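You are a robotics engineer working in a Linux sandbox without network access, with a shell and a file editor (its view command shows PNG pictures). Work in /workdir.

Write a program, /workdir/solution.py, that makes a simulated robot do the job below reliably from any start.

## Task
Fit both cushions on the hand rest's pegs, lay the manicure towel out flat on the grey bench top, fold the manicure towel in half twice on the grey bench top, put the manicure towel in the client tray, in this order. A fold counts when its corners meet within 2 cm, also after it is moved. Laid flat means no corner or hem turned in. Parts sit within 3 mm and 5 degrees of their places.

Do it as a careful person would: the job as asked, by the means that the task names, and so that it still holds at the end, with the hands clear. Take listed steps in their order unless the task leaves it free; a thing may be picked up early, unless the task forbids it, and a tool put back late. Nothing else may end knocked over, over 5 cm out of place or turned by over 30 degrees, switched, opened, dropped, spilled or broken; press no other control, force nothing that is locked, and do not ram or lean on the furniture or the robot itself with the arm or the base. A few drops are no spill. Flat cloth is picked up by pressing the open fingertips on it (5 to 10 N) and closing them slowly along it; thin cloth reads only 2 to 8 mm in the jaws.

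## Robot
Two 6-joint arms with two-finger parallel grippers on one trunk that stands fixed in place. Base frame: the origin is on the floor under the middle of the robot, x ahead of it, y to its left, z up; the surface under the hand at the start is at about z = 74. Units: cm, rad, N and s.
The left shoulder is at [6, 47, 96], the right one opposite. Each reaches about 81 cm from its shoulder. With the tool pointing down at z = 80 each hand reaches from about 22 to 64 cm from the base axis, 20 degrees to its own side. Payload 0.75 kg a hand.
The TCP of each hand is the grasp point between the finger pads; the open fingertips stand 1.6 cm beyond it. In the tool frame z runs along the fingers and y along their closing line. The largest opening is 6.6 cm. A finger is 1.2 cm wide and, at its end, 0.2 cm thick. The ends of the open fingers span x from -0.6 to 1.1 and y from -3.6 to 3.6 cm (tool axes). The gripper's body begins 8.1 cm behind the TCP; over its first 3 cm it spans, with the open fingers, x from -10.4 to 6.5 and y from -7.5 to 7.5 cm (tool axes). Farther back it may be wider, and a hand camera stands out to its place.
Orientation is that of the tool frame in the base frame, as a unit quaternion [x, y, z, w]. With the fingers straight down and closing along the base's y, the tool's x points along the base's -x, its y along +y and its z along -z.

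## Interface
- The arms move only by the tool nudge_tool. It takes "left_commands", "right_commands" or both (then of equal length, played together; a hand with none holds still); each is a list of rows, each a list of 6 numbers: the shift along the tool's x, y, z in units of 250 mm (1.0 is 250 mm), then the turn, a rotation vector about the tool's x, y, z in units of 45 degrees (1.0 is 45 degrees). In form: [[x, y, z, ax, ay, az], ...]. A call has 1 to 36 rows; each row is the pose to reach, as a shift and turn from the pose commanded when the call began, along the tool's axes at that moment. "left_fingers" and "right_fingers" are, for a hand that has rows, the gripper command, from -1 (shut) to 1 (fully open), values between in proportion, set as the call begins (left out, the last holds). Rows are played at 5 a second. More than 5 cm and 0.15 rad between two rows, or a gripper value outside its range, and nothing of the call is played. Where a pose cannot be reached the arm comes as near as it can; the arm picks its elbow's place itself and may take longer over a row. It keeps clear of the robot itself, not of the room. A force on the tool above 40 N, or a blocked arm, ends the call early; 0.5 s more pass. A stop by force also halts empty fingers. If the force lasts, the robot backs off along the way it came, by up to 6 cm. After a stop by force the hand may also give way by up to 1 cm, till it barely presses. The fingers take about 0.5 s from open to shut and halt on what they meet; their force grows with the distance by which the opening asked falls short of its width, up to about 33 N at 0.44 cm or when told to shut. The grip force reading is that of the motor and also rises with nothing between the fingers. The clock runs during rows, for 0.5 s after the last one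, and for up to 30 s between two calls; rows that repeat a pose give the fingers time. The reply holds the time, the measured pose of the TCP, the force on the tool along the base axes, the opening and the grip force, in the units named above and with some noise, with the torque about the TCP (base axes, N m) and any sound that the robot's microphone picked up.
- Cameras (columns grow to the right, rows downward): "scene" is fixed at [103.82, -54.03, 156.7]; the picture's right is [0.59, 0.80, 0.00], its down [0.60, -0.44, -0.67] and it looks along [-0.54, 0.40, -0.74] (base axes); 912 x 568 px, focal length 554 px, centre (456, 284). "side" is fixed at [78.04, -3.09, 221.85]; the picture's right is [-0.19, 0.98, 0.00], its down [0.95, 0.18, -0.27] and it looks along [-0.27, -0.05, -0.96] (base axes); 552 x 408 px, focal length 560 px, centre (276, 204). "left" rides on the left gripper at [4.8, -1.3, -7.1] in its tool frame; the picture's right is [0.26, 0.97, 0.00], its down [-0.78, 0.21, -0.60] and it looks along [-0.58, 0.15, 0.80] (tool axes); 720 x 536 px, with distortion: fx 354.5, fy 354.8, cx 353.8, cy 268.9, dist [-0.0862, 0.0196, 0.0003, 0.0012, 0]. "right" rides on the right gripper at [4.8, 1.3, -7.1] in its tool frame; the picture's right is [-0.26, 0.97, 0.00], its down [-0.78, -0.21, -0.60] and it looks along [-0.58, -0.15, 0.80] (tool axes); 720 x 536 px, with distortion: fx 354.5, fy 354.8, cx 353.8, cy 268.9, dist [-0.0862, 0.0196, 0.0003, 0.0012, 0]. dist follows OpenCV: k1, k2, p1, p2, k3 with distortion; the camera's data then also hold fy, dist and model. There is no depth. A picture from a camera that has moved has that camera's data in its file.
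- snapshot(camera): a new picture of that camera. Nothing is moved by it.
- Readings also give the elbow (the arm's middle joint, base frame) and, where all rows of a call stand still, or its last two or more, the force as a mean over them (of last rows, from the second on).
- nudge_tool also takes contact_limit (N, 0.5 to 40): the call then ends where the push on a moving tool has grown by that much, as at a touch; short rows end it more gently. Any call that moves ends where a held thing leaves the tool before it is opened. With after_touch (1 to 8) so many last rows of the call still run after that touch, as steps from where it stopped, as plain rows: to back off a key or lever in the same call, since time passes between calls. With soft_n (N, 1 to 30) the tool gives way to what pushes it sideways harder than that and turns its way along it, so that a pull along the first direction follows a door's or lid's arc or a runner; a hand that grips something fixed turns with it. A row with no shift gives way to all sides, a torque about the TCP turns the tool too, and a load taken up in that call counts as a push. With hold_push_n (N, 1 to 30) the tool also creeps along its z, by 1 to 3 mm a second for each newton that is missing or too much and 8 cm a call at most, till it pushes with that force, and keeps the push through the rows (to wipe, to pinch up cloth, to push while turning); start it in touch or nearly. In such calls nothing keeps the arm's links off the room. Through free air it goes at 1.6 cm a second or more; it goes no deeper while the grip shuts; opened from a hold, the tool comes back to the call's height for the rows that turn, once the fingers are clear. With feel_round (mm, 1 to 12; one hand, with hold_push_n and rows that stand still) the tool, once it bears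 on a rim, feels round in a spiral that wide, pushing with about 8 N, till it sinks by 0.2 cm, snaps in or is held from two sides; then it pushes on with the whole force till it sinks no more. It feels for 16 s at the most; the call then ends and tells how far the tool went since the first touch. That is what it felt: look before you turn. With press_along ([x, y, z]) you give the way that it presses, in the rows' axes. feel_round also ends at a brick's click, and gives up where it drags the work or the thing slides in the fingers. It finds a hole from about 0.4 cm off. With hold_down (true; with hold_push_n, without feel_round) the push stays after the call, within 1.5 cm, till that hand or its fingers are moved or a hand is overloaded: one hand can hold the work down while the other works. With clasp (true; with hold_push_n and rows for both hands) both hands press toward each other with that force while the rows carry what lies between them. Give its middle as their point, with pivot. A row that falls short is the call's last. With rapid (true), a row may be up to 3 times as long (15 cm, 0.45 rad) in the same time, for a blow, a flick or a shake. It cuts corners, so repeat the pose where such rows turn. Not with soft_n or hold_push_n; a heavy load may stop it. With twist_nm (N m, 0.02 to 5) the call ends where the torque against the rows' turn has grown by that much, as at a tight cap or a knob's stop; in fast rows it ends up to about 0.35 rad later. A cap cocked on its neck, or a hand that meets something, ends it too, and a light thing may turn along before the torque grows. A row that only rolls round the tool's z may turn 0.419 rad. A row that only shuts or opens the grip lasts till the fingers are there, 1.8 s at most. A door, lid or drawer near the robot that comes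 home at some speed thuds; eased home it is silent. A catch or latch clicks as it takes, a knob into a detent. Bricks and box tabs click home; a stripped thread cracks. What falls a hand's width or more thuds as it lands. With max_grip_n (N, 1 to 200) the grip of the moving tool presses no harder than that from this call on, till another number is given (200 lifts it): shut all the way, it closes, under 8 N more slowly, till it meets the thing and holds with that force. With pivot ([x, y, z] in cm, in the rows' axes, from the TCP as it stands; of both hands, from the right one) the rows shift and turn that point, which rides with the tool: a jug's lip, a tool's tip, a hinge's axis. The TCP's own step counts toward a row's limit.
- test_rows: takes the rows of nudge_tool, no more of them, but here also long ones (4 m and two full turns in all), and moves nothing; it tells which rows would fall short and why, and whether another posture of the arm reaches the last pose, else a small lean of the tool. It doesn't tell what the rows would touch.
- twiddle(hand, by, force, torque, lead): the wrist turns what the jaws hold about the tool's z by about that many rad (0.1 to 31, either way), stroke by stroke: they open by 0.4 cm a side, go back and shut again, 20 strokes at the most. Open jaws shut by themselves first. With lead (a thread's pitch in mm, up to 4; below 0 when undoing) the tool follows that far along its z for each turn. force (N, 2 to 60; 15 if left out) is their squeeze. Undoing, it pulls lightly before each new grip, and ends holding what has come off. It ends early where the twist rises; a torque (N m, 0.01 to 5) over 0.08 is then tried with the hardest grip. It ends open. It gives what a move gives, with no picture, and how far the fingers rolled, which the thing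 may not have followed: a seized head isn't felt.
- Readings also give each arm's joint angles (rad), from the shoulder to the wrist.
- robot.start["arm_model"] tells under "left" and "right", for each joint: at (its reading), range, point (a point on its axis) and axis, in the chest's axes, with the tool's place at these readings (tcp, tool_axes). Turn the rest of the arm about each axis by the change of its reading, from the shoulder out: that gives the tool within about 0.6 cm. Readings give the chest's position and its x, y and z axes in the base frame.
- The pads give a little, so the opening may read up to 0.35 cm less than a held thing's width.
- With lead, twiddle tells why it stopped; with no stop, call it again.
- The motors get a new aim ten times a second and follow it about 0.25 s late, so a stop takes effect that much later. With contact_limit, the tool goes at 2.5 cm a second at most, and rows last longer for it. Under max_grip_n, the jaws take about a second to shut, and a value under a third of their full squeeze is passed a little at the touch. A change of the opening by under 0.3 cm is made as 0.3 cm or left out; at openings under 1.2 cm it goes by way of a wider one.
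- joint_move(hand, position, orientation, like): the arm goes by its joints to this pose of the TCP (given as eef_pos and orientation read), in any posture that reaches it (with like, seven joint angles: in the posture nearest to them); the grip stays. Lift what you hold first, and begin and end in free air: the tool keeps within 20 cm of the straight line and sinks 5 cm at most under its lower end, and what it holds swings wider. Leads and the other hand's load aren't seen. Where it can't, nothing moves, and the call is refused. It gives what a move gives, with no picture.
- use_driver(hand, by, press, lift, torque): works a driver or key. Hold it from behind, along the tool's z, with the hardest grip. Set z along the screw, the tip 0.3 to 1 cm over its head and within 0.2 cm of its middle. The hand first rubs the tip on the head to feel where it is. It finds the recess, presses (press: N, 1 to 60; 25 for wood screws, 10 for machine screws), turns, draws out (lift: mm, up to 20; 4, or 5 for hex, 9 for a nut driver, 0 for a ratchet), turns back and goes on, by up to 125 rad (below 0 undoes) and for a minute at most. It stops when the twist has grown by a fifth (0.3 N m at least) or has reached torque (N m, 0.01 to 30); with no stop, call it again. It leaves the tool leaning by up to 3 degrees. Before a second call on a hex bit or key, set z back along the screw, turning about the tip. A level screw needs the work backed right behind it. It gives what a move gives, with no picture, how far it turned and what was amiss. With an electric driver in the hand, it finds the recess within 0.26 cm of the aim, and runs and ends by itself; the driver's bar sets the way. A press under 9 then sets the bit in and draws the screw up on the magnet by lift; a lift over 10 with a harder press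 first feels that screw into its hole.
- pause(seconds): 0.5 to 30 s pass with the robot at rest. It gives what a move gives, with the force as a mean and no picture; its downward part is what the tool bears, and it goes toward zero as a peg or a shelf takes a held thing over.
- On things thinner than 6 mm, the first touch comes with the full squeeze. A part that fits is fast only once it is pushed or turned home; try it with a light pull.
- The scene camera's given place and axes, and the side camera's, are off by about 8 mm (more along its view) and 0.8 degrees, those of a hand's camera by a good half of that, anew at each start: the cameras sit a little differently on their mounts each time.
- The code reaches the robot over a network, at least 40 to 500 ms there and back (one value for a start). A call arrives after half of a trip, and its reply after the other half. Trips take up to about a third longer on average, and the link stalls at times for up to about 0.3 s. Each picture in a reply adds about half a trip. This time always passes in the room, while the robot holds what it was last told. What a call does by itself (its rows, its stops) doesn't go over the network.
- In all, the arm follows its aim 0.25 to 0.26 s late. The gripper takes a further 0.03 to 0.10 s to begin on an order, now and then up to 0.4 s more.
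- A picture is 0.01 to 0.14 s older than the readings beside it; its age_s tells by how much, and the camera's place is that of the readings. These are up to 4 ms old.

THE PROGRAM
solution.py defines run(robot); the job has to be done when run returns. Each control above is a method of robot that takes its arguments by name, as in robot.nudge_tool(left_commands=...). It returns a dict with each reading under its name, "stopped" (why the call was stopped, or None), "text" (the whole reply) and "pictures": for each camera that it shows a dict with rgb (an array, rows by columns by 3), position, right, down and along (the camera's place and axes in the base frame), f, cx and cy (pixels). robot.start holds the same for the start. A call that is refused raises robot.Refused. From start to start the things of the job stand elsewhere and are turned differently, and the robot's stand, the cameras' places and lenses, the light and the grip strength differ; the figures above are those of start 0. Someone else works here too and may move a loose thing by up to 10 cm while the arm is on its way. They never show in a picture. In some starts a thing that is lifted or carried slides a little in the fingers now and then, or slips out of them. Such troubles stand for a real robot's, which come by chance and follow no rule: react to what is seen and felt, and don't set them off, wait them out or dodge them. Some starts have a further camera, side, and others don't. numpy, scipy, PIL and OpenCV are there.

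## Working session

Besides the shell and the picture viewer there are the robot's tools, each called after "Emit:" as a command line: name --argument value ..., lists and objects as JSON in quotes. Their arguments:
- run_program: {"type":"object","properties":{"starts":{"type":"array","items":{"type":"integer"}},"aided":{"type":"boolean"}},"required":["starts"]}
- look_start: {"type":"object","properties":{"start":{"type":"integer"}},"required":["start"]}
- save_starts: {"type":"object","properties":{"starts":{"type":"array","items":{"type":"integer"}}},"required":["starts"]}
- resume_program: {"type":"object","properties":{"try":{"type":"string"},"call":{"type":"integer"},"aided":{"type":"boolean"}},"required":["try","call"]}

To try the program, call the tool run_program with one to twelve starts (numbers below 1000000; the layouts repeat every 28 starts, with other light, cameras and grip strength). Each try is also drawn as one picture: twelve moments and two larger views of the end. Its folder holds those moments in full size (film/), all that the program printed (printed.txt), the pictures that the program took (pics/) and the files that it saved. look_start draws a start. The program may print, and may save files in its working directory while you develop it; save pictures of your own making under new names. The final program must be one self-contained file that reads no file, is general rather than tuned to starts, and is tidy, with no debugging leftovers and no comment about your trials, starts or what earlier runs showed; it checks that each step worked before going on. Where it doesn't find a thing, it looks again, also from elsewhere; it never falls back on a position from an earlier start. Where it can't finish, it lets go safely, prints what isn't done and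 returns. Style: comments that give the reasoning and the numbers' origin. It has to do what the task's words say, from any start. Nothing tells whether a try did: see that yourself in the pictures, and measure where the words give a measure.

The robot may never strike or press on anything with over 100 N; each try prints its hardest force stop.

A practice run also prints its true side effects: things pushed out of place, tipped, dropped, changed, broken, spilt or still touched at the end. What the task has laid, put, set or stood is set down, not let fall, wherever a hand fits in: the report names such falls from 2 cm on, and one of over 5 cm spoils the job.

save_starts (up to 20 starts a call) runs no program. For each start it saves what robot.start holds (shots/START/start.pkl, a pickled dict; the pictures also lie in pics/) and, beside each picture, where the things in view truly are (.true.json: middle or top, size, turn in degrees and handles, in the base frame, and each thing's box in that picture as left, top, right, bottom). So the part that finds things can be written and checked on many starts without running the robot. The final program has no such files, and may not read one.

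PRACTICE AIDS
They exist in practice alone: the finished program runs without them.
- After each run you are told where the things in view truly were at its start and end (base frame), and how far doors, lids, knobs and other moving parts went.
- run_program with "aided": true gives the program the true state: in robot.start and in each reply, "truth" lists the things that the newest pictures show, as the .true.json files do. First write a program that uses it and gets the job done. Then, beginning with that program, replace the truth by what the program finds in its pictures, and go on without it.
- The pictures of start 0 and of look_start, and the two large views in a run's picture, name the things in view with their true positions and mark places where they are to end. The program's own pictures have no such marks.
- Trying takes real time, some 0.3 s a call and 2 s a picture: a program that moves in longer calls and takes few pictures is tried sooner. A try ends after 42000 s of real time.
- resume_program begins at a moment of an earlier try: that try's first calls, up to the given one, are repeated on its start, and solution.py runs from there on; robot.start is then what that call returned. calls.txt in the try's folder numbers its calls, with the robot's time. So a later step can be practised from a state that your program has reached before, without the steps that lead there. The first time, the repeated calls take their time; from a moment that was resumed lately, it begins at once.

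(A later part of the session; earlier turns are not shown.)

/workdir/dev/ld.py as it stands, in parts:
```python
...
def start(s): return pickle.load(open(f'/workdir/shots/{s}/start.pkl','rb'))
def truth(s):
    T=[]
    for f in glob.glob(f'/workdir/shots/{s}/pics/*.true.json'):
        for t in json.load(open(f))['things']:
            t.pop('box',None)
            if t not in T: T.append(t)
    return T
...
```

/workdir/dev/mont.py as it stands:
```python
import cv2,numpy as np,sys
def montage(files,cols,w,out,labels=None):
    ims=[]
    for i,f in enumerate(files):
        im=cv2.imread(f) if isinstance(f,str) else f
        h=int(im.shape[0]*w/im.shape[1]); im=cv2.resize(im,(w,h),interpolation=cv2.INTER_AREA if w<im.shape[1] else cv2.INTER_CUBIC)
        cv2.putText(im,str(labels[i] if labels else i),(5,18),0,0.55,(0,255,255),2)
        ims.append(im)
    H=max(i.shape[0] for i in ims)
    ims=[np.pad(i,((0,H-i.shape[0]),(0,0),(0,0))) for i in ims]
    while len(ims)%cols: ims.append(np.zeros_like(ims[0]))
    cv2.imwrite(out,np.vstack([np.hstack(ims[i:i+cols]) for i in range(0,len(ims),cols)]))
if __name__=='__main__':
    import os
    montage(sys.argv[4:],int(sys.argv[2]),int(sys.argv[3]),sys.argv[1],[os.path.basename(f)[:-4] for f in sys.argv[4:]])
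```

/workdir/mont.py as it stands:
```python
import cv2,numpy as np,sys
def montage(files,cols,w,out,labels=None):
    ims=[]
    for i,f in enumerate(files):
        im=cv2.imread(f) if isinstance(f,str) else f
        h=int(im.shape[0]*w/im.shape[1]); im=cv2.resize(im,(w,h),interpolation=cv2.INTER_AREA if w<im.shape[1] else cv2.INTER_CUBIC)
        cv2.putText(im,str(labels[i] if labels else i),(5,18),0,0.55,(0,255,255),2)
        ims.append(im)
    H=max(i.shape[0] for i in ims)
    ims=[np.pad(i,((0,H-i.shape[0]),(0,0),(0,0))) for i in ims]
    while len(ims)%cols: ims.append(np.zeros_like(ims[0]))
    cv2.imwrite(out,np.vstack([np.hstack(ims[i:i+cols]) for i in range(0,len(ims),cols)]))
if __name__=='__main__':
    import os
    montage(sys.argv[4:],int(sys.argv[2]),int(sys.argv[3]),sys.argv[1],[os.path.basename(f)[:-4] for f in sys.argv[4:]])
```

```bash
cd /workdir; cat src/60_survey.py src/70_cushions.py
```

```text
# ---------------------------------------------------------------- finding things

SEARCH_AREA = (np.array([18.0, -75.0]), np.array([75.0, 62.0]))    # what the hands can reach


def blobs(view, kind, height):
    """Patches of a material in the search area: contour, its place on the bench and area."""
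    found = []
    for contour in view.contours(kind):
        points = view.on_plane(contour, height)
        if ((points > SEARCH_AREA[0] - 5) & (points < SEARCH_AREA[1] + 5)).all():
            found.append((contour, points, cv2.contourArea(points.astype(np.float32))))
    return found


def oblong(points):
    """Place (x, y, yaw of the long side) and size of the smallest rectangle round points."""
    middle, size, degrees = cv2.minAreaRect(np.asarray(points, np.float32))
    yaw = np.radians(degrees) + (np.pi / 2 if size[1] > size[0] else 0)
    return np.array([*middle, wrap(yaw, np.pi)]), np.array(sorted(size, reverse=True))


def views_from_anywhere(rig):
    """The fixed cameras' views, then hand cameras' views from place after place."""
    for camera in rig.fixed_cameras:
        yield rig.look(camera)
    for x, y in ((42, 25), (42, -25), (50, 8), (50, -8), (50, 40), (50, -45)):
        hand = "left" if y > 0 else "right"
        rig.park([other(hand)])
        rig.rise([hand], 14)
        heading = angle_of(np.array([x, y]) - rig.arms[hand].shoulder[:2]) / 2
        rig.travel({hand: rig.gaze(hand, at_height((x, y), 0), heading, -0.1, 36)},
                   grips={hand: MAX_OPENING})
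        yield rig.look(hand)


def find_rest(views):
    """A rough place of the hand rest from the first view that shows most of it."""
    for view in views:
        for _, points, area in sorted(blobs(view, "brass", PLATE_TOP - 0.5), key=lambda b: -b[2]):
            place, size = oblong(points)
            if area > 55 and 14 < size[0] < 25 and size[1] < 13:
                return place
    raise Failed("the hand rest is not to be seen")


def rest_edges(rig, view):
    """Edge points of the brass near the rest's place, but for those next to a cushion."""
    middle = rig.values["rest"][:2]
    contours = [contour for contour, points, area in blobs(view, "brass", PLATE_TOP - 0.5)
                if norm(points.mean(0) - middle) < 13 and area > 1]
    return view.edge_points("brass", contours, hiding="cushion")


def sight_rest(rig, view):
    """Add what a view shows of the rest's outline to the calibration."""
    points = rest_edges(rig, view)
    if len(points) > 30:
        rig.sightings.append(rig.sighting(view, "rest", REST_SHAPE, points))
    return len(points) > 30


def rest_offset(rig, view):
    """How many cm the rest's outline in a view lies from where it is expected; None if hidden."""
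    points = rest_edges(rig, view)
    if len(points) < 30:
        return None
    misfit = rig.sighting(view, "rest", REST_SHAPE, points)[1](rig.values, 2)
    distance = norm(view.pose.p - at_height(rig.values["rest"], PLATE_TOP))
    return np.percentile(np.abs(misfit), 65) * distance / 355


def track_rest(rig, views):
    """Fit the rest's place anew, for it stands loose; whether the views agree with it."""
    edges = [(view, rest_edges(rig, view)) for view in views]
    terms = [rig.sighting(view, "rest", REST_SHAPE, points) for view, points in edges if len(points) > 30]
    before = rig.values["rest"]  # DEBUG
    robust_fit(terms, rig.values, {"rest": (rig.values["rest"], PLACE_PRIOR)}, SCALES)
    offsets = [offset for offset in (rest_offset(rig, view) for view in views) if offset is not None]
    log("track", rig.values["rest"] - before, offsets)  # DEBUG
    return bool(offsets) and max(offsets) < 0.4


def sight_fingertips(rig, hand, views):
    """Add the open fingertips' outline, which tells how the camera sits on the hand.

    The fingers are dark in every view, shadows only in some.
    """
    view, mount = views[0], rig.arms[hand].mount
    brightest = np.max([v.brightness for v in views], axis=0)
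    local = mount.inverse().apply(grid([TIP[0]], [-MAX_OPENING / 2, MAX_OPENING / 2], [TIP[2]]))
    tips = local[:, :2] / local[:, 2:] * view.focal + view.centre
    contours = cv2.findContours((brightest < 90).astype(np.uint8), cv2.RETR_EXTERNAL,
                                cv2.CHAIN_APPROX_NONE)[0]
    points = np.concatenate([snap_to_edge(c[:, 0].astype(float), -brightest)[0]
                             for c in contours if len(c) > 300])
    points = view.ideal(points[norm(points[:, None] - tips).min(1) < 90][::3])
    rig.sightings.append(([hand], lambda values, scale: outline_misfit(
        FINGERTIP_SHAPE, (mount @ small_pose(values[hand])).inverse(), points, 5)))


def seat_frame(rig):
    """The rest's middle on the plate, and the heading along it away from the left arm."""
    x, y, yaw = rig.values["rest"]
    away = angle_of(np.array([x, y]) - rig.arms["left"].shoulder[:2])
    return at_height((x, y), PLATE_TOP), away + wrap(yaw - away, np.pi)


def study_rest(rig, hand, stations):
    """Look at the rest from (heading, lean in degrees, distance), as near to that as is easy."""
    arm, views = rig.arms[hand], []
    for heading, lean, distance in stations:
        middle = at_height(rig.values["rest"][:2], PLATE_TOP)
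        poses = (rig.gaze(hand, middle, heading, np.radians(lean + more), distance + 0.4 * more)
                 for more in range(0, 40, 5))
        pose = next((p for p in poses if arm.ease(p) > 0.4 and p.apply(TIP)[2] > BENCH_Z + 11
                     and p.p[0] > 24), None)
        if pose is None:
            continue
        rig.travel({hand: pose})
        views.append(rig.look(hand))
        if sight_rest(rig, views[-1]) and len(views) == 1:
            rig.refit((25, 9))
    if len(views) < 3:
        raise Failed(f"the {hand} hand cannot get a view of the hand rest")
    return views


def calibrate(rig):
    """Find the rest, and fit the errors of both arms and all cameras to its known outline."""
    rig.add_thing("rest", find_rest(chain(rig.first_views, views_from_anywhere(rig))))
    rig.park(["right"])
    along = seat_frame(rig)[1]
    # Views from all round tell the wrist's errors from the camera's; the last ones are in the
    # posture that fits the cushions, where the errors matter most.
    stations = [(90, 0, 28), (135, 0, 28), (170, 0, 25), (90, 20, 30), (60, -18, 27),
                (0, 0, 25), (-30, 5, 25), (0, 20, 24)]
    views = study_rest(rig, "left", [(along + np.radians(a), b, c) for a, b, c in stations])
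    sight_fingertips(rig, "left", views + [v for v in rig.first_views if v.camera == "left"])
    rig.refit()
    for back in (8.0, 1.0):
        middle, along = seat_frame(rig)
        pose = tip_pose(middle + np.r_[-back * direction(along), 5.5], tool_axes(along, 0.35))
        if rig.arms["left"].ease(pose) > 0:
            rig.travel({"left": pose})
            sight_rest(rig, rig.look("left"))
    rig.park(["left"])
    across = angle_of(rig.values["rest"][:2] - rig.arms["right"].shoulder[:2])
    stations = [(0, 10, 38), (25, 0, 32), (0, -5, 30), (-22, 5, 34), (15, 25, 48)]
    views = study_rest(rig, "right", [(across + np.radians(a), b, c) for a, b, c in stations])
    sight_fingertips(rig, "right", views + [v for v in rig.first_views if v.camera == "right"])
    rig.park(["right"])
    for camera in rig.fixed_cameras:
        sight_rest(rig, rig.look(camera))
    rig.refit()


# ---------------------------------------------------------------- the cushions

GRIP_HEIGHT = 1.3       # fingertips over a cushion's underside: on its straight sides
HELD_WIDTH = (3.6, 5.4)     # what the jaws read on a cushion; it gives by about 0.9
CUSHION_HALF = (CUSHION[0] / 2, CUSHION[1] / 2)
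CARRY_HEIGHT = PLATE_TOP + PEG_HEIGHT + GRIP_HEIGHT + 2.0
SEATS = (1, -1)         # the far one first, so that the hand need not reach over a cushion

HELD_BIAS = 0.13        # a squeezed cushion's outline puts it this much too near the camera
# The holes catch the pegs from about 1.5 mm off: aim at the middle, then on rings that far apart.
PECKS = [np.zeros(2)] * 2 + [radius * direction(2 * np.pi * (k * 3 % count) / count)
                             for radius, count in ((0.15, 7), (0.3, 10)) for k in range(count)]

# How far a pose may differ from the guess: shift, turn, and the share of the width.
STANDING = np.array([5.0, 5.0, 0.3, 0.01, 0.01, 0.5, 0.01])
HELD = np.array([0.6, 0.2, 0.3, 0.01, 0.06, 0.03, 0.2])     # it can slide and swing in the jaws
SEATED = np.array([0.5, 0.5, 1.0, 0.05, 0.1, 0.05, 0.01])


def rest_obstacle(rig, height=PLATE_TOP + CUSHION[2]):
    return rig.values["rest"], REST_HALF, height


def seat_pose(rig, seat):
    """Where a cushion's underside belongs; seat +1 is the one farther from the left arm."""
    middle, along = seat_frame(rig)
    return Pose(middle + np.r_[seat * SEAT_OFFSET * direction(along), 0], about_z(along))


def spot_cushions(rig, view, seated):
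    """Rough places of the loose cushions in a view, best seen first."""
    places = []
    for contour, points, area in sorted(blobs(view, "cushion", CUSHION[2] / 2), key=lambda b: -b[2]):
        raised = view.on_plane(contour, PLATE_TOP + CUSHION[2] / 2).mean(0)
        if area > 18 and all(norm(raised - seat_pose(rig, s).p[:2]) > 3 for s in seated):
            places.append(oblong(points)[0])
    return places


def nearest_green(view, cushion):
    """The green patch that is nearest to where a cushion would show, in a list if there is one."""
    target = tuple(view.pixels(cushion.apply([0, 0, CUSHION[2] / 2]))[0])
    contours = [c for c in view.contours("cushion") if len(c) > 100]
    return sorted(contours, key=lambda c: cv2.pointPolygonTest(c.astype(np.float32), target, True))[-1:]


def fit_cushion_outline(view, guess, spread, others=()):
    """A cushion's pose from its outline near a guess, and the misfit in pixels.

    Edge points that may belong to other cushions, given by their poses, are left out.
    """
    points = view.edge_points("cushion", nearest_green(view, guess))
    for pose in others:
        points = points[outline_misfit(CUSHION_SHAPE, view.pose.inverse() @ pose, points, 9) > 6]
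    if len(points) < 40:
        return guess, np.inf
    in_camera = view.pose.inverse() @ guess

    def misfit(values, scale):
        change = values["change"]
        shape = [CUSHION_SHAPE[0] * [1, 1 + change[6], 1]]
        return outline_misfit(shape, in_camera @ small_pose(change[:6]), points, scale)
    values = {"change": np.zeros(7)}
    robust_fit([(["change"], misfit)], values, {"change": (0, spread)}, (25, 6, 2))
    return guess @ small_pose(values["change"][:6]), np.percentile(np.abs(misfit(values, 2)), 65)


def measure_standing(view, guess):
    """The pose of the cushion that stands near a guess, whose turn may be far off."""
    guesses = [guess] + [flat_pose(oblong(view.on_plane(c, CUSHION[2] / 2))[0])
                         for c in nearest_green(view, guess)]
    for turn in (0, np.pi / 3, -np.pi / 3):
        for start in guesses:
            pose, misfit = fit_cushion_outline(view, start @ flat_pose([0, 0, turn], 0), STANDING)
            if misfit < 2.5 and abs(pose.p[2] - BENCH_Z) < 0.8:
                return flat_pose([*pose.p[:2], angle_of(pose.R[:, 0])], pose.p[2])
    raise Failed("no upright cushion is where it was seen")


def measure_held(rig, view, held, seated):
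    """The held cushion's pose in the tool frame."""
    if rig.arms["left"].opening < HELD_WIDTH[0]:
        raise Failed("the cushion has slipped out of the fingers")
    tool = rig.pose("left")
    pose, misfit = fit_cushion_outline(view, tool @ held, HELD, [seat_pose(rig, s) for s in seated])
    if misfit > 8:
        raise Failed("the cushion is not to be seen in the fingers")
    return tool.inverse() @ pose


def plan_cushion_grip(rig, cushion, seat, obstacles):
    """The grip that suits both a cushion's place and its seat: score, tool pose, held pose."""
    arm, options = rig.arms["left"], []
    for turn in (0, np.pi):
        turned = cushion @ flat_pose([0, 0, turn], 0)
        for lean in np.radians([20, 10, 30, 0, 40]):
            held = tip_pose(GRIP_HEIGHT * UP, tool_axes(0, lean)).inverse()
            grip, seated = turned @ held.inverse(), seat_pose(rig, seat) @ held.inverse()
            ease = min(arm.ease(pose.shifted(lift * UP))
                       for pose, lift in ((grip, 0), (grip, 11), (seated, 0), (seated, 5)))
            room = clearance(grip, MAX_OPENING, obstacles)
            options.append((min(ease, 0.6) + min(room, 1.5) / 2 - 0.3 * abs(lean - 0.33)
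                            - 9 * (ease < 0), grip, held))
    return max(options, key=lambda option: option[0])


def grip_cushion(rig, grip):
    """From over a cushion, come down round it and shut the jaws."""
    rig.settle("left", grip.shifted(3.0 * UP), 0.15)
    rig.move("left", grip, speed=1.0)
    rig.settle("left", grip, 0.15)
    rig.grip("left", 0)
    if not HELD_WIDTH[0] < rig.arms["left"].opening < HELD_WIDTH[1]:
        raise Failed(f"the jaws closed to {rig.arms['left'].opening} cm, not on the cushion")


def pick_cushion(rig, seat, seated):
    """Find a loose cushion and grip it; its pose in the tool frame."""
    places = next(filter(None, (spot_cushions(rig, v, seated) for v in views_from_anywhere(rig))), None)
    if places is None:
        raise Failed("no loose cushion is to be seen")
    rest = rest_obstacle(rig, PLATE_TOP + (CUSHION[2] if seated else PEG_HEIGHT))
    choices = [(flat_pose(place), [rest] + [(p, CUSHION_HALF, CUSHION[2]) for p in places if p is not place])
               for place in places]
    cushion, obstacles = max(choices, key=lambda c: plan_cushion_grip(rig, c[0], seat, c[1])[0])
    rig.rise(["left"], 12)
    heading = angle_of(cushion.p - rig.arms["left"].shoulder)
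    rig.travel({"left": rig.gaze("left", cushion.p + 2 * UP, heading, 0, 26)},
               grips={"left": MAX_OPENING})
    # Each look is closer than the last, and shows whether somebody has moved it meanwhile.
    for lift in (9.0, 3.4, None):
        before, cushion = cushion, measure_standing(rig.look("left"), cushion)
        score, grip, held = plan_cushion_grip(rig, cushion, seat, obstacles)
        if score < -5:
            raise Failed("the cushion is out of reach")
        if lift is not None:
            rig.travel({"left": grip.shifted(lift * UP)})
    if norm(cushion.p - before.p) > 1.5:
        raise Failed("the cushion has been moved")
    grip_cushion(rig, grip)
    return held


def peck(rig, home):
    """Lower the held cushion onto the pegs with a few newtons; whether it went over them.

    Nothing slides while it bears, so the loose rest is not dragged.
    """
    rig.settle("left", home.shifted((PEG_HEIGHT + 1.0) * UP), 0.25)
    rig.settle("left", home.shifted((PEG_HEIGHT + 0.4) * UP), 0.08)
    over = rig.pose("left").p - home.p  # DEBUG
    rig.move("left", home.shifted(-0.2 * UP), speed=0.35, pressing=True)
    down = rig.pose("left").p - home.p  # DEBUG
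    if PEG_HEIGHT - 0.45 < rig.pose("left").p[2] - home.p[2] < PEG_HEIGHT - 0.05:
        # The pegs' chamfers have caught the holes' rims: a wiggle breaks the friction there.
        rig.play({"left": [Pose(home.p - 0.4 * UP, about_z(turn) @ home.R)
                           for turn in np.repeat([0.04, -0.04, 0.04, -0.04, 0], 2)]}, pressing=True)
    log("  over", over, "down", down, "then", rig.pose("left").p - home.p, rig.robot.n, rig.arms["left"].force)  # DEBUG
    return rig.pose("left").p[2] - home.p[2] < PEG_HEIGHT - 0.45


def push_on_pegs(rig, seat, held, seated):
    """Carry the held cushion over its pegs, find them and press it home."""
    rig.rise(["left"], GRIP_HEIGHT + 1.2, speed=1.0)
    held = measure_held(rig, rig.look("left"), held, [])
    rig.rise(["left"], CARRY_HEIGHT + (CUSHION[2] - PEG_HEIGHT if seated else 0))
    over = seat_pose(rig, seat) @ held.inverse()
    rig.travel({"left": over.shifted((rig.pose("left").p[2] - over.p[2]) * UP)})
    for count, offset in enumerate(PECKS):
        target = seat_pose(rig, seat) @ flat_pose([*(offset - [HELD_BIAS, 0]), 0], 0)
        rig.move("left", (target @ held.inverse()).shifted((PEG_HEIGHT + 1.0) * UP), speed=1.5)
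        if count % 3 == 0:
            view = rig.look("left")
            held = measure_held(rig, view, held, seated)
            offsets = [rest_offset(rig, v) or 0 for v in (view, rig.look("scene"))]
            log("rest offsets", offsets)  # DEBUG
            if max(offsets) > 0.9:
                raise Failed("the hand rest has been moved")
        home = target @ held.inverse()
        if not peck(rig, home):
            continue
        # The arm gives by 1 cm for 5 to 15 N, by its posture.
        rig.play({"left": [home.shifted(-depth * UP) for depth in (0.6, 0.9, 1.2, 1.2, 1.2, 0.7, 0.2)]},
                 pressing=True)
        held = measure_held(rig, rig.look("left"), held, seated)
        gap = (rig.pose("left") @ held).p[2] - target.p[2]
        log("in grip", (rig.pose("left") @ held).p - target.p, "pecks", count + 1)  # DEBUG
        if gap < -0.8:
            raise Failed("the hand rest is not under the cushion")
        if gap < 0.5:
            return
    raise Failed("the cushion does not go onto its pegs")


def fit_cushion(rig, seat, seated):
    """Fit one cushion, or else set it down again where it was taken from."""
    held = pick_cushion(rig, seat, seated)
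    taken_at = rig.pose("left")
    try:
        push_on_pegs(rig, seat, held, seated)
    except Failed:
        if rig.arms["left"].opening > HELD_WIDTH[0]:
            rig.rise(["left"], CARRY_HEIGHT + CUSHION[2], speed=1.5)
            rig.travel({"left": taken_at.shifted((rig.pose("left").p[2] - taken_at.p[2]) * UP)})
            rig.move("left", taken_at, speed=1.0)
        raise
    finally:
        rig.grip("left", MAX_OPENING)
        rig.rise(["left"], 14, speed=1.5)


def view_rest(rig):
    """The left hand's views of the rest, along it and from the side."""
    middle, along = seat_frame(rig)
    rig.rise(["left"], 14)
    views = []
    for heading in (along, along + np.pi / 2):
        poses = (rig.gaze("left", middle, heading, np.radians(lean), 26) for lean in (10, 20, 0, 30))
        pose = max(poses, key=lambda p: min(rig.arms["left"].ease(p), 0.5) - 9 * (p.p[0] < 22))
        rig.travel({"left": pose}, grips={"left": MAX_OPENING})
        views.append(rig.look("left"))
    return views


def seated_cushions(rig):
    """The seats that bear a cushion within the task's 3 mm and 5 degrees."""
    views = view_rest(rig)
    if not track_rest(rig, views):
        rig.park(["left"])
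        rig.values["rest"] = find_rest(views_from_anywhere(rig))
        views = view_rest(rig)
        if not track_rest(rig, views):
            raise Failed("the hand rest's outline is not to be made out")
    seated = []
    for seat in SEATS:
        pose, misfit = fit_cushion_outline(views[-1], seat_pose(rig, seat), SEATED,
                                           [seat_pose(rig, -seat)])
        off = seat_pose(rig, seat).inverse() @ pose
        log("seat", seat, off.p, np.degrees(rotvec(off.R)), misfit)  # DEBUG
        # On its pegs it cannot be aside, so only height and tilt are judged closely.
        if misfit < 4 and norm(off.p[:2]) < 1.0 and off.p[2] < 0.3 and norm(rotvec(off.R)) < 0.087:
            seated.append(seat)
    return seated


def fit_cushions(rig):
    seated = []
    for _ in range(7):
        try:
            fit_cushion(rig, next(s for s in SEATS if s not in seated), seated)
        except Failed as trouble:
            print("Trying again:", trouble)
        seated = seated_cushions(rig)
        if len(seated) == len(SEATS):
            return
    raise Failed(f"only {len(seated)} of the two cushions could be fitted")
```

```bash
cd /workdir; for f in h.py x.py t1.py t2.py t5.py t6.py t7a.py t8.py t9.py t10.py ld.py; do echo "#### $f"; cat dev/$f; done
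```

```text
#### h.py
# dev harness
import pickle,time,base64,traceback
np.set_printoptions(precision=2,suppress=True,linewidth=200)
class Counter:
    def __init__(s,robot,n=0,start=None):
        s.r=robot; s.n=n; s.start=start or robot.start; s.Refused=robot.Refused; s.last=robot.start; s.truth={}; s.log=[]
    def __getattr__(s,k):
        f=getattr(s.r,k)
        def g(**a):
            s.n+=1; r=f(**a); s.last=r
            if r.get('stopped') and not a.get('feel_round'): print(f'   [{s.n}] STOP',r['stopped'])
            for key in r:
                if 'out of reach' in key: print(f'   [{s.n}]',key)
            for l in r['text'].splitlines():
                if 'sound' in l or 'heard' in l: print(f'   [{s.n}]',l)
            for t in r.get('truth',[]) or []: s.truth[t['name'] if 'name' in t else str(t)[:20]]=t
            return r
        return g
_look=Rig.look
LOOKS=[]
def _look2(self,camera):
    v=_look(self,camera)
    LOOKS.append(dict(n=self.robot.n,camera=camera,pose=tuple(v.pose),given=tuple(v.given),grey=v.grey,truth=self.robot.last.get('truth'),hands={h:tuple(self.pose(h)) for h in HANDS},opening={h:self.arms[h].opening for h in HANDS}))
    pickle.dump(LOOKS,open('looks.pkl','wb'))
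    return v
Rig.look=_look2
def checkpoint(rig,name,**extra):
    n=rig.robot.n
    st=dict(n=n,values=rig.values,greys=rig.greys,fixed=rig.fixed_cameras,extra=extra,
      more={k:v for k,v in rig.__dict__.items() if k not in ('robot','arms','fixed_cameras','priors','sightings','greys','values','first_views')},
      arms={h:{k:(('P',)+tuple(v) if isinstance(v,Pose) else v) for k,v in a.__dict__.items()} for h,a in rig.arms.items()})
    pickle.dump(st,open(f'cp_{name}.pkl','wb')); name.isdigit() or log(f'== checkpoint {name} call {n}')
def restore(robot,blob):
    st=pickle.loads(base64.b64decode(blob)); rig=Rig.__new__(Rig)
    rig.robot=Counter(robot,st['n']); rig.values=st['values']; rig.greys=st['greys']; rig.fixed_cameras=st['fixed']; rig.priors={}; rig.sightings=[]; rig.arms={}
    rig.__dict__.update(st['more'])
    for h,d in st['arms'].items():
        a=Arm.__new__(Arm); a.__dict__.update({k:(Pose(*v[1:]) if isinstance(v,tuple) and len(v) and isinstance(v[0],str) else v) for k,v in d.items()}); rig.arms[h]=a
    return rig,st['extra']
def show_cal(rig):
    for k,v in rig.values.items(): log(k,np.degrees(v) if 'joints' in k else (np.r_[v[:3],np.degrees(v[3:])] if len(v)==6 else np.r_[v[:2],np.degrees(v[2])]))
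    log('res',np.array([np.median(abs(f(rig.values,1))) for _,f in rig.sightings]))
_LOG=open('log.txt','w')
def log(*a): print(*a,file=_LOG,flush=True)
def things(rig,name): return [t for t in (rig.robot.last.get('truth') or []) if t['name']==name]

def guarded(f):
    def g(robot):
        try: f(robot)
        except Exception as e: log(traceback.format_exc()); print('EXC',repr(e))
    return g
def tw(rig,tag='',cam='scene'):
    v=rig.look(cam); t=things(rig,'manicure towel')
    if t: log(tag,'n',rig.robot.n,'corners',t[0]['own_corners'],'open',t[0]['lies_open'],'top',t[0]['top_z'],'jaws',[rig.arms[h].opening for h in HANDS],'tips',rig.tips('left'),rig.tips('right'))
    checkpoint(rig,str(rig.robot.n))
    return np.array(t[0]['own_corners']) if t else None
#### x.py
def grab_tip(rig,hand,near,outward,depth=1.4,op=3.5,hd=None):
    rig.rise([hand],10)
    h=bearing(rig,hand,near)
    rig.travel({hand:rig.gaze(hand,at_height(near,0),h,0.1,24)},grips={hand:6.6})
    tip,out=find_tip(towel_edge(rig.look(hand)),near,outward,8)
    log('tip',tip,np.degrees(out))
    pose=level_pose(rig,hand,at_height(tip-depth*direction(out),0),out if hd is None else hd,0.1,op,[rest_obstacle(rig)])
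    log('pose',np.degrees(angle_of(pose.R[:,1]))-90,np.degrees(np.arccos(-pose.R[2,2])))
    rig.travel({hand:pose.shifted(4*UP)},grips={hand:op})
    pinch(rig,hand,pose,op); rig.look(hand)
    return tip
def run_two(rig,goals,speed=2):
    rig.follow({h:[g[h] for g in goals] for h in HANDS},speed=speed)
def shake(rig,hands,by,n=3):
    P={h:rig.pose(h) for h in hands}
    rig.play({h:[P[h].shifted(np.array(by)*k) for k in [1,1,-1,-1]*n+[0,0,0]] for h in hands},rapid=True)
def both(rig,x,yc,h,d,hd=None,lean=.2): return {k:reach_pose(rig,k,at_height((x,yc+side(k)*d/2),h),hd,lean) for k in HANDS}
def overview(rig,hand,near,yc):
    rig.park([other(hand)]); rig.rise([hand],14)
    hd=side(hand)*np.radians(-15)
    pose=reach_pose(rig,hand,at_height((near+0,yc+side(hand)*10),42),hd,0.1)
    rig.travel({hand:pose},grips={hand:6.6}); return rig.look(hand)
def pinch_at(rig,hand,xy,hd,op=4,lean=.1):
    pose=level_pose(rig,hand,at_height(xy,0),hd,lean,op,[rest_obstacle(rig)])
    log('pose',hand,np.degrees(angle_of(pose.R[:,1]))-90,np.degrees(np.arccos(-pose.R[2,2])))
    rig.travel({hand:pose.shifted(4*UP)},grips={hand:op}); pinch(rig,hand,pose,op); return pose
def see_tip(rig,hand,near,outward):
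    rig.rise([hand],10); h=bearing(rig,hand,near)
    rig.travel({hand:rig.gaze(hand,at_height(near,0),h,0.15,24)},grips={hand:6.6})
    tip,out=find_tip(towel_edge(rig.look(hand)),near,outward,8); log('tip',tip,np.degrees(out)); return tip,out
OFF=np.array([.7,.25])
def unpinch(rig,hands,op=4.5,press=5):
    for h in hands:
        p=rig.pose(h); low=p.shifted((BENCH_Z+0.3-rig.tips(h)[2])*UP)
        rig.move(h,low,speed=.6)
        pr={"hold_push_n":press,"press_along":(p.R.T@-UP).tolist()}
        rig.hold([h],5,**pr)
        rig.hold([h],6,{h:op},**pr)
        log(' unpinch',h,rig.tips(h),rig.arms[h].opening,rig.arms[h].force)
        rig.move(h,rig.pose(h).shifted(4*UP),speed=1.0)
def pinch_tip(rig,hand,near,outward,tries=((2.4,3.2),(3.0,4.0),(3.8,5.0)),hd=None):
    for depth,op in tries:
        near,outward=see_tip(rig,hand,near,outward)
        pose=pinch_at(rig,hand,near-depth*direction(outward),outward if hd is None else hd,op)
        if rig.arms[hand].opening>CLOTH_IN_JAWS: return pose
    raise Failed('missed')
def fold_x(rig,near,far,L,n,yc,op=4.0,tag=''):
    P={}
    for h,pt,hd,ln in (('right',far,0,.1),('left',near,0,.45)):
        P[h]=pinch_at(rig,h,pt,hd,op,ln)
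    tw(rig,tag+'pinched')
    T={h:rig.tips(h)[:2] for h in HANDS}; d=norm(far-near); c=(far+near)/2; psi0=angle_of(far-near)
    H={h:angle_of(P[h].R[:,1])-np.pi/2-psi0 for h in HANDS}
    def B(c,hh,psi):
        return {h:reach_pose(rig,h,at_height(np.array(c)-side(h)*d/2*direction(psi),hh),H[h]+psi,.45 if h=='left' else 0) for h in HANDS}
    run_two(rig,[B(c,5,psi0),B(c,L+4,psi0)],1.5); rig.hold(HANDS,3); tw(rig,tag+'hang')
    e=np.array([n+L+10,yc])
    run_two(rig,[B(c+(e-c)*s,L+4,psi0+(-np.pi/2-psi0)*s) for s in np.linspace(0,1,7)[1:]],2); rig.hold(HANDS,5); tw(rig,tag+'turned')
    Q=lambda x,hh: B((x,yc),hh,-np.pi/2)
    run_two(rig,[Q(n+L+10,L+1.5),Q(n+L-4,L-3),Q(n+1,1.5)],2.5); run_two(rig,[Q(n,.6)],1); tw(rig,tag+'laid')
    rig.hold(HANDS,4,{h:3 for h in HANDS}); rig.rise(HANDS,10,speed=1.5); rig.park(); c=tw(rig,tag+'folded'); rig.look('side')
    return c
#### t1.py
@guarded
def run(robot):
    rig=Rig(Counter(robot))
    calibrate(rig); show_cal(rig); checkpoint(rig,'cal')
    fit_cushions(rig)
    rig.park(); checkpoint(rig,'cush')
#### t2.py
def grab_tip(rig,hand,near,outward):
    rig.rise([hand],10)
    h=bearing(rig,hand,near)
    rig.travel({hand:rig.gaze(hand,at_height(near,0),h,0.1,26)},grips={hand:6.6})
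    tip,out=find_tip(towel_edge(rig.look(hand)),near,outward,15)
    log('tip',tip,np.degrees(out))
    hd=h+wrap(out-h,np.pi)
    pose=reach_pose(rig,hand,at_height(tip-2.2*direction(out),0),hd,0.15)
    rig.travel({hand:pose.shifted(5*UP)},grips={hand:4.5}); rig.look(hand)
    pinch(rig,hand,pose,4.5); rig.look(hand)
    return tip
def trail(rig,hand,a,b):
    rig.rise([hand],14)
    rig.travel({hand:reach_pose(rig,hand,at_height(a,48))}); rig.hold([hand],5); tw(rig,'hang')
    rig.move(hand,*[reach_pose(rig,hand,at_height(a+(b-a)*s,48-46*s)) for s in np.linspace(0,1,8)[1:]],speed=2.5)
    return tw(rig,'trailed')
@guarded
def run(robot):
    rig,_=restore(robot,BLOB); x0=29
    c=tw(rig,'start'); mid=np.array(things(rig,'manicure towel')[0]['centre'][:2])
    pose=reach_pose(rig,'left',at_height(mid,0.5))
    rig.travel({'left':pose.shifted(10*UP)})
    rig.move('left',pose,speed=1.0); log('in heap',rig.tips('left'),rig.arms['left'].force)
    rig.grip('left',0,max_grip_n=33); log('jaws',rig.arms['left'].opening)
    a,b=np.array([x0+11,-12.]),np.array([x0+11,36.])
    for k in range(3):
        trail(rig,'left',a,b)
        pts=towel_edge(rig.look('scene')); tip=pts[np.argmin(pts[:,1])]; d=norm(tip-rig.tips('left')[:2]); log('d',d,tip)
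        if d>39: break
        rig.grip('left',4); rig.rise(['left'],10)
        grab_tip(rig,'left',tip,-np.pi/2)
    grab_tip(rig,'right',tip,-np.pi/2); tw(rig,'both')
    checkpoint(rig,'diag')
    d=norm((rig.tips('left')-rig.tips('right'))[:2]); log('span',d); yc=-3
    def both(x,h,d): return {hd:reach_pose(rig,hd,at_height((x,yc+side(hd)*d/2),h),lean=0.2) for hd in HANDS}
    rig.rise(HANDS,26,speed=2); rig.travel(both(x0+26,26,d),speed=2); rig.hold(HANDS,5); tw(rig,'M hang')
    st=[both(x0+26-22*s,22-20*s,d) for s in np.linspace(0,1,5)]
    rig.follow({h:[p[h] for p in st] for h in HANDS},speed=2); tw(rig,'M laid'); rig.look('side')
    checkpoint(rig,'M')
#### t5.py
@guarded
def run(robot):
    rig,_=restore(robot,BLOB); x0=29.7; yc=-5.5
    rig.grip('right',3); rig.rise(['right'],14)
    tray=find_tray(rig); slide_tray(rig,tray,3.5); c=tw(rig,'right free')
    pinch_tip(rig,'right',c[1,:2]+OFF,0); tw(rig,'adjacent')
    d=norm(rig.tips('left')-rig.tips('right')); log('span',d); d=34.2
    B=lambda x,hh: {h:reach_pose(rig,h,at_height((x,yc+side(h)*d/2),hh),-side(h)*np.pi/4,.1) for h in HANDS}
    rig.rise(HANDS,15,speed=2); run_two(rig,[B(45,36)]); tw(rig,'sheet'); shake(rig,HANDS,[3,0,0],2); tw(rig,'shaken')
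    n=x0+4
    run_two(rig,[B(n+30,30)]); rig.hold(HANDS,3); run_two(rig,[B(n+29,27),B(n+20,23),B(n+1,1.5)],3.2); run_two(rig,[B(n,.5)],1); tw(rig,'laid')
    unpinch(rig,HANDS); rig.rise(HANDS,10,speed=1.5); rig.park(); tw(rig,'free'); rig.look('side')
#### t6.py
@guarded
def run(robot):
    rig,_=restore(robot,BLOB); x0=29.7; yc=-6.2; n=x0+4
    mx=43.5+.7; d=39.6-2*3.0
    for h in HANDS:
        for k in range(3):
            pinch_at(rig,h,np.array([mx,yc+side(h)*(d/2-k*.5)]),0,4.0+k*.5,0); tw(rig,'pinched'); rig.look(h)
            if rig.arms[h].opening>.08: break
    d=norm((rig.tips('left')-rig.tips('right'))[:2])-.8
    B=lambda x,hh: {h:reach_pose(rig,h,at_height((x,yc+side(h)*d/2),hh),0,0) for h in HANDS}
    run_two(rig,[B(mx,18)],1.5); rig.hold(HANDS,4); c=tw(rig,'hang'); L=rig.tips('left')[2]-c[:,2].mean(); log('L',L)
    run_two(rig,[B(n+L+11,L+3)],1.5); rig.hold(HANDS,4)
    run_two(rig,[B(n+L+10,L+1.5),B(n+L-4,L-3),B(n+1,1.5)],2.5); run_two(rig,[B(n,.5)],1); tw(rig,'laid')
    rig.hold(HANDS,4,{h:3 for h in HANDS}); rig.rise(HANDS,10,speed=1.5); rig.park(); c=tw(rig,'fold 1'); rig.look('side')
    fx=c[:,0].mean()+.7; my=c[:,1].mean()+.25
    X={'right':fx-1.6,'left':fx-13.6+2.2}
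    for h in ('right','left'):
        for k in range(3):
            pinch_at(rig,h,np.array([X[h]+side(h)*k*.5,my]),-side(h)*np.pi/2,4.5,.72); tw(rig,'pinched'); rig.look(h)
            if rig.arms[h].opening>.08: break
    Q=lambda y,hh: {h:reach_pose(rig,h,at_height((X[h]+side(h)*.4,y),hh),-side(h)*np.pi/2,.72) for h in HANDS}
    run_two(rig,[Q(my,23)],1.5); rig.hold(HANDS,4); c=tw(rig,'hang 2'); L=rig.tips('left')[2]-c[:,2].mean(); log('L',L)
    run_two(rig,[Q(-19,L+3)],1.5); rig.hold(HANDS,4)
    run_two(rig,[Q(-18,L+1.5),Q(-6,L-3),Q(L-10,1.5)],2.5); run_two(rig,[Q(L-9,.9)],1); tw(rig,'laid 2')
    rig.hold(HANDS,4,{h:3 for h in HANDS}); rig.rise(HANDS,10,speed=1.5); rig.park(); c=tw(rig,'fold 2'); rig.look('side')
#### t7a.py
def roll(rig,h): return np.degrees(np.arcsin(rig.pose(h).R[2,1]))
def cs(rig):
    rig.look('scene'); return np.array(things(rig,'manicure towel')[0]['own_corners'])
def trial(rig,h,xy,hd,op,idx,ax,F=8,mode='fast'):
    pose=level_pose(rig,h,at_height(xy,0),hd,0,op)
    rig.travel({h:pose.shifted(4*UP)},grips={h:op},max_grip_n=33); rig.settle(h,pose.shifted(1.7*UP),.25); r0=roll(rig,h)
    c0=cs(rig)
    rig.move(h,pose.shifted(0.4*UP),speed=0.6)
    pr={"hold_push_n":F,"press_along":(pose.R.T@-UP).tolist()}
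    rig.hold([h],6,**pr); r1=roll(rig,h); t1=rig.tips(h)-pose.apply(TIP); T0=rig.robot.last['time']
    if mode=='fast': rig.hold([h],8,{h:0},max_grip_n=33,**pr)
    elif mode=='steps':
        for o in np.arange(op-.4,1.3,-.4): rig.hold([h],1,{h:o},**pr)
        rig.hold([h],6,{h:0},max_grip_n=33,**pr)
    else:
        rig.hold([h],16,{h:0},max_grip_n=mode,**pr); log('   soft jaws',rig.arms[h].opening); rig.hold([h],4,{h:0},max_grip_n=33,**pr)
    j=rig.arms[h].opening; t2=rig.tips(h)-pose.apply(TIP); T=rig.robot.last['time']-T0
    c1=cs(rig); d=(c1-c0)[idx,ax]*[-1,1]
    rig.hold([h],6,{h:op},**pr); rig.move(h,rig.pose(h).shifted(8*UP),speed=2)
    log(h,xy,mode,'F',F,'lean %.0f op %.1f | roll %.1f %.1f | jaws %.2f %.1fs'%(np.degrees(np.arccos(-pose.R[2,2])),op,r0,r1,j,T),'tip',t1,'slid',(t2-t1)[:2],'drawn',d,'DIFF %.1f'%(d[0]-d[1]))
def pat(rig,h,xy,F=8):
    pose=level_pose(rig,h,at_height(xy,0),bearing(rig,h,xy),0,0,[rest_obstacle(rig)])
    rig.travel({h:pose.shifted(5*UP)},grips={h:0}); rig.move(h,pose.shifted(.4*UP),speed=.8)
    rig.hold([h],6,hold_push_n=F,press_along=(pose.R.T@-UP).tolist()); rig.move(h,rig.pose(h).shifted(5*UP),speed=1.5)
def series(robot,mode,F,op):
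    rig,_=restore(robot,BLOB)
    trial(rig,'left',np.array([44.2,11.7]),-np.pi/2,op,[3,0],0,F,mode)
    trial(rig,'right',np.array([44.2,-24.2]),np.pi/2,op,[2,1],0,F,mode)
    rig.park(['right']); c=cs(rig)
    trial(rig,'left',np.array([32.8,-4.]),0,op,[0,1],1,F,mode); rig.park(['left'])
    trial(rig,'right',np.array([32.8,-13.]),0,op,[0,1],1,F,mode)
    return rig
#### t8.py
@guarded
def run(robot):
    rig,_=restore(robot,BLOB); Y={'left':11.9,'right':-22.6}
    def B(x,hh,s=0): return {h:reach_pose(rig,h,at_height((x,Y[h]),hh),-side(h)*np.pi/4-(s*np.pi/2 if h=='left' else 0),.1*(1-s)) for h in HANDS}
    run_two(rig,[B(32,8),B(28,15)],1.5); c=tw(rig,'dragged'); f=c[2:,0].mean()+.7
    run_two(rig,[B(f-13,13,.3),B(f-7,9,.7),B(f-2.6,3,1)],1.5); rig.hold(HANDS,3); tw(rig,'over'); rig.look('left'); rig.look('right')
    rig.hold(HANDS,4,{h:4 for h in HANDS}); tw(rig,'open'); rig.rise(HANDS,10,speed=1.5); rig.park(); c=tw(rig,'classic'); rig.look('side')
    for h,i in (('left',3),('right',2)):
        rig.travel({h:rig.gaze(h,at_height(c[i,:2]+OFF,0),bearing(rig,h,c[i]),0.15,20)}); rig.look(h); rig.park([h])
#### t9.py
@guarded
def run(robot):
    rig,_=restore(robot,BLOB)
    # spread the jaws on the bench, then iron outward
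    for h in HANDS:
        p=rig.pose(h); rig.move(h,p.shifted((BENCH_Z+0.3-rig.tips(h)[2])*UP),speed=.6)
    rig.hold(HANDS,4,{h:2.0 for h in HANDS}); tw(rig,'open')
    P={h:rig.pose(h).shifted((BENCH_Z-0.1-rig.tips(h)[2])*UP) for h in HANDS}
    for k in (1,2):
        rig.follow({h:[P[h].shifted(k*np.array([-.7,side(h)*1.5,0]))] for h in HANDS},speed=.4,pressing=True); tw(rig,'ironed'); log(rig.arms['left'].force,rig.arms['right'].force)
    rig.rise(HANDS,10,speed=1.5); rig.park(); c=tw(rig,'free'); rig.look('side')
    for h,i in (('left',0),('right',1)):
        rig.travel({h:rig.gaze(h,at_height(c[i,:2]+OFF,0),bearing(rig,h,c[i]),0.15,20)}); rig.look(h); rig.park([h])
#### t10.py
def nudge(rig,h,xy,by,F):
    pose=level_pose(rig,h,at_height(xy,0),bearing(rig,h,xy),0,0,[rest_obstacle(rig)])
    rig.travel({h:pose.shifted(4*UP)},grips={h:0}); rig.settle(h,pose.shifted(2*UP),.25); c0=tw(rig,'before')
    rig.move(h,pose.shifted(.7*UP),speed=.6)
    pr={"hold_push_n":F,"press_along":(pose.R.T@-UP).tolist()}
    rig.hold([h],6,**pr); t0=rig.tips(h)
    step=pose.R.T@np.r_[by,0]
    rig.send({h+'_commands':[list(step*s/25)+[0,0,0] for s in (.15,.3,.45,.6,.75,.9,1,1)]},None,pr)
    t1=rig.tips(h); f=rig.arms[h].force
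    rig.move(h,rig.pose(h).shifted(4*UP),speed=1); c1=tw(rig,'after')
    log('NUDGE',h,xy,by,F,'z %.2f'%(t0[2]-74),'went',t1-t0,f,'moved',(c1-c0)[:,:2].ravel())
@guarded
def run(robot):
    rig,_=restore(robot,BLOB); h='left'
    rig.travel({h:rig.gaze(h,at_height((46.6,13.4),0),bearing(rig,h,(46,13)),0.15,20)}); rig.look(h)
    nudge(rig,h,np.array([44,10.]),np.array([1.5,0]),2)
    nudge(rig,h,np.array([37,10.]),np.array([-1.5,0]),2)
    nudge(rig,h,np.array([44,10.]),np.array([0,1.5]),6)
    rig.travel({h:rig.gaze(h,at_height((46.6,13.4),0),bearing(rig,h,(46,13)),0.15,20)},grips={h:6.6}); rig.look(h); rig.park([h]); h='right'
    rig.travel({h:rig.gaze(h,at_height((47,-24),0),bearing(rig,h,(47,-24)),0.15,20)}); rig.look(h)
    nudge(rig,h,np.array([37,-20.]),np.array([-1.5,0]),5)
    nudge(rig,h,np.array([43,-6.]),np.array([1.5,0]),1)
    rig.park(); tw(rig,'end')
#### ld.py
import sys,pickle,glob,json,os,time
for _f in sorted(glob.glob('/workdir/src/[1-9]*.py')): exec(compile(open(_f).read(),_f,'exec'))
np.set_printoptions(precision=2,suppress=True,linewidth=200)
from mont import montage
def load(f):
    p=json.load(open(f[:-4]+'.json')); p['rgb']=cv2.imread(f)[...,::-1].copy(); return p
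def start(s): return pickle.load(open(f'/workdir/shots/{s}/start.pkl','rb'))
def truth(s):
    T=[]
    for f in glob.glob(f'/workdir/shots/{s}/pics/*.true.json'):
        for t in json.load(open(f))['things']:
            t.pop('box',None)
            if t not in T: T.append(t)
    return T
def bgr(v,g=1): return np.clip(v.rgb*g,0,255).astype(np.uint8)[...,::-1].copy()
def dots(im,u,c,r=1):
    for x in np.atleast_2d(u): 
        if np.all(abs(x)<1e4): cv2.circle(im,tuple(np.round(x).astype(int)),r,c,-1)

def load_run(run,cp='cal'):
    st=pickle.load(open(f'{run}/cp_{cp}.pkl','rb')); rig=Rig.__new__(Rig)
    rig.values=st['values']; rig.greys=st['greys']; rig.fixed_cameras=st['fixed']; rig.priors={}; rig.sightings=[]; rig.arms={}
    rig.__dict__.update(st['more'])
    for h,d in st['arms'].items():
        a=Arm.__new__(Arm); a.__dict__.update({k:(Pose(*v[1:]) if isinstance(v,tuple) and len(v) and isinstance(v[0],str) else v) for k,v in d.items()}); rig.arms[h]=a
    L=pickle.load(open(f'{run}/looks.pkl','rb'))
    fs=sorted((f for f in glob.glob(f'{run}/pics/*.png') if '/000_' not in f),key=lambda f:int(os.path.basename(f).split('_')[0]))
    for l,f in zip(L,fs[-len(L):]): l['file']=f
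    return rig,L
def log(*a): pass
def draw(im,view,shape,pose,c):
    for part in shape:
        h=cv2.convexHull((lambda l:(l[:,:2]/np.maximum(l[:,2:],.5)))((view.pose.inverse()@pose).apply(part)).astype(np.float32))[:,0]
        h=np.concatenate([np.linspace(a,b,12) for a,b in zip(h,np.roll(h,-1,0))])
        u=view.distort(h)*view.focal+view.centre
        cv2.polylines(im,[np.round(u*8).astype(np.int32)],True,c,1,cv2.LINE_AA,3)
```

View /workdir/start0/pics/000_scene.png

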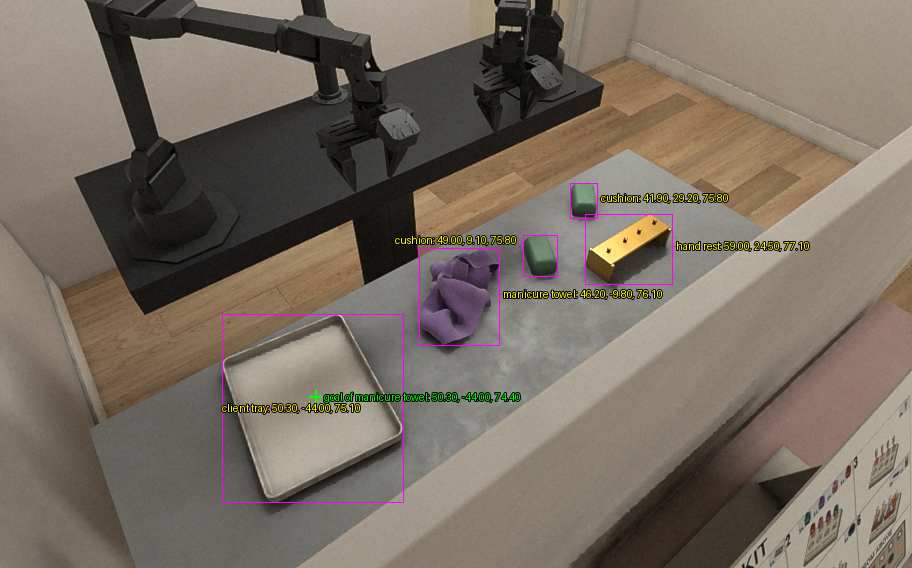

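```bash
cd /workdir; cat dev/b2.py; cd dev; python3 - <<'E'
from ld import *
for s in range(28):
    T=truth(s); d={}
    for t in T: d.setdefault(t['name'],t)
    r=d.get('hand rest'); y=d.get('client tray'); w=d.get('manicure towel')
    if s==0: print(r,y,w)
    f=lambda t:(np.round(t['centre'][:2],1).tolist(),t.get('turn_deg',t.get('turn')))
    print(s,'side' in start(s)['pictures'],f(r),f(y),f(w),w.get('size'))
E
```

```text
from ld import *
def rect(half,n=12):
    c=np.array([[1,1],[-1,1],[-1,-1],[1,-1],[1,1]])*half
    return np.concatenate([np.linspace(a,b,n,endpoint=False) for a,b in zip(c,c[1:])])
def rot(p,a): return p@about_z(a)[:2,:2].T
for s in range(28):
    T={t['name']:t for t in truth(s)}
    r=T['hand rest']; t=T.get('client tray') or T['tray']; tc=np.array(t.get('centre',t.get('top'))[:2]); x0=r['centre'][0]-25
    obs=np.r_[rot(rect(REST_HALF,20),np.radians(r['yaw']))+r['centre'][:2],rot(rect(TRAY_HALF,40),np.radians(t['yaw']))+tc]
    out=[]
    for yaws in ([0],np.arange(-25,26,2.5)):
        best=(-9,)
        for a in np.radians(yaws):
            dx=13*np.cos(a)+19*abs(np.sin(a))
            for x in max(x0+1.5,23)+dx+np.arange(0,5):
                for y in np.arange(-20,8,.25):
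                    c=box_distance(rot(obs-[x,y],-a),np.array([13,19])).min()
                    best=max(best,(round(min(c,3)-.01*(x-dx)+.01*x0,2),round(x,1),y,round(np.degrees(a))))
        out.append(best)
    print(s,'x0',x0,'rest y',r['centre'][1],'tray',tc,t['yaw'],*[np.array(o) for o in out])
{'name': 'hand rest', 'centre': [59.0, 24.5, 77.1], 'size': [18.0, 6.4, 6.2], 'yaw': -90.0, 'tilt': 0, 'foot_top_z': [74.0, 80.2]} {'name': 'client tray', 'centre': [50.3, -44.0, 75.1], 'size': [22.0, 28.0, 2.2], 'yaw': -98.0, 'tilt': 0, 'foot_top_z': [74.0, 76.2]} {'name': 'manicure towel', 'centre': [46.2, -9.8, 76.1], 'corners': [[36.1, -8.7, 74.1], [50.0, -21.0, 75.4], [55.9, -17.2, 75.4], [46.3, 0.5, 75.4]], 'top_z': 82.4, 'own_corners': [[46.4, -2.0, 74.1], [36.1, -8.7, 74.1], [50.8, -13.9, 74.4], [48.3, -3.2, 77.5]], 'lies_open': 0.23}
0 True ([59.0, 24.5], None) ([50.3, -44.0], None) ([46.2, -9.8], None) NoneTraceback (most recent call last):
  File "<stdin>", line 8, in <module>
  File "<stdin>", line 7, in <lambda>
TypeError: 'NoneType' object is not subscriptable
```

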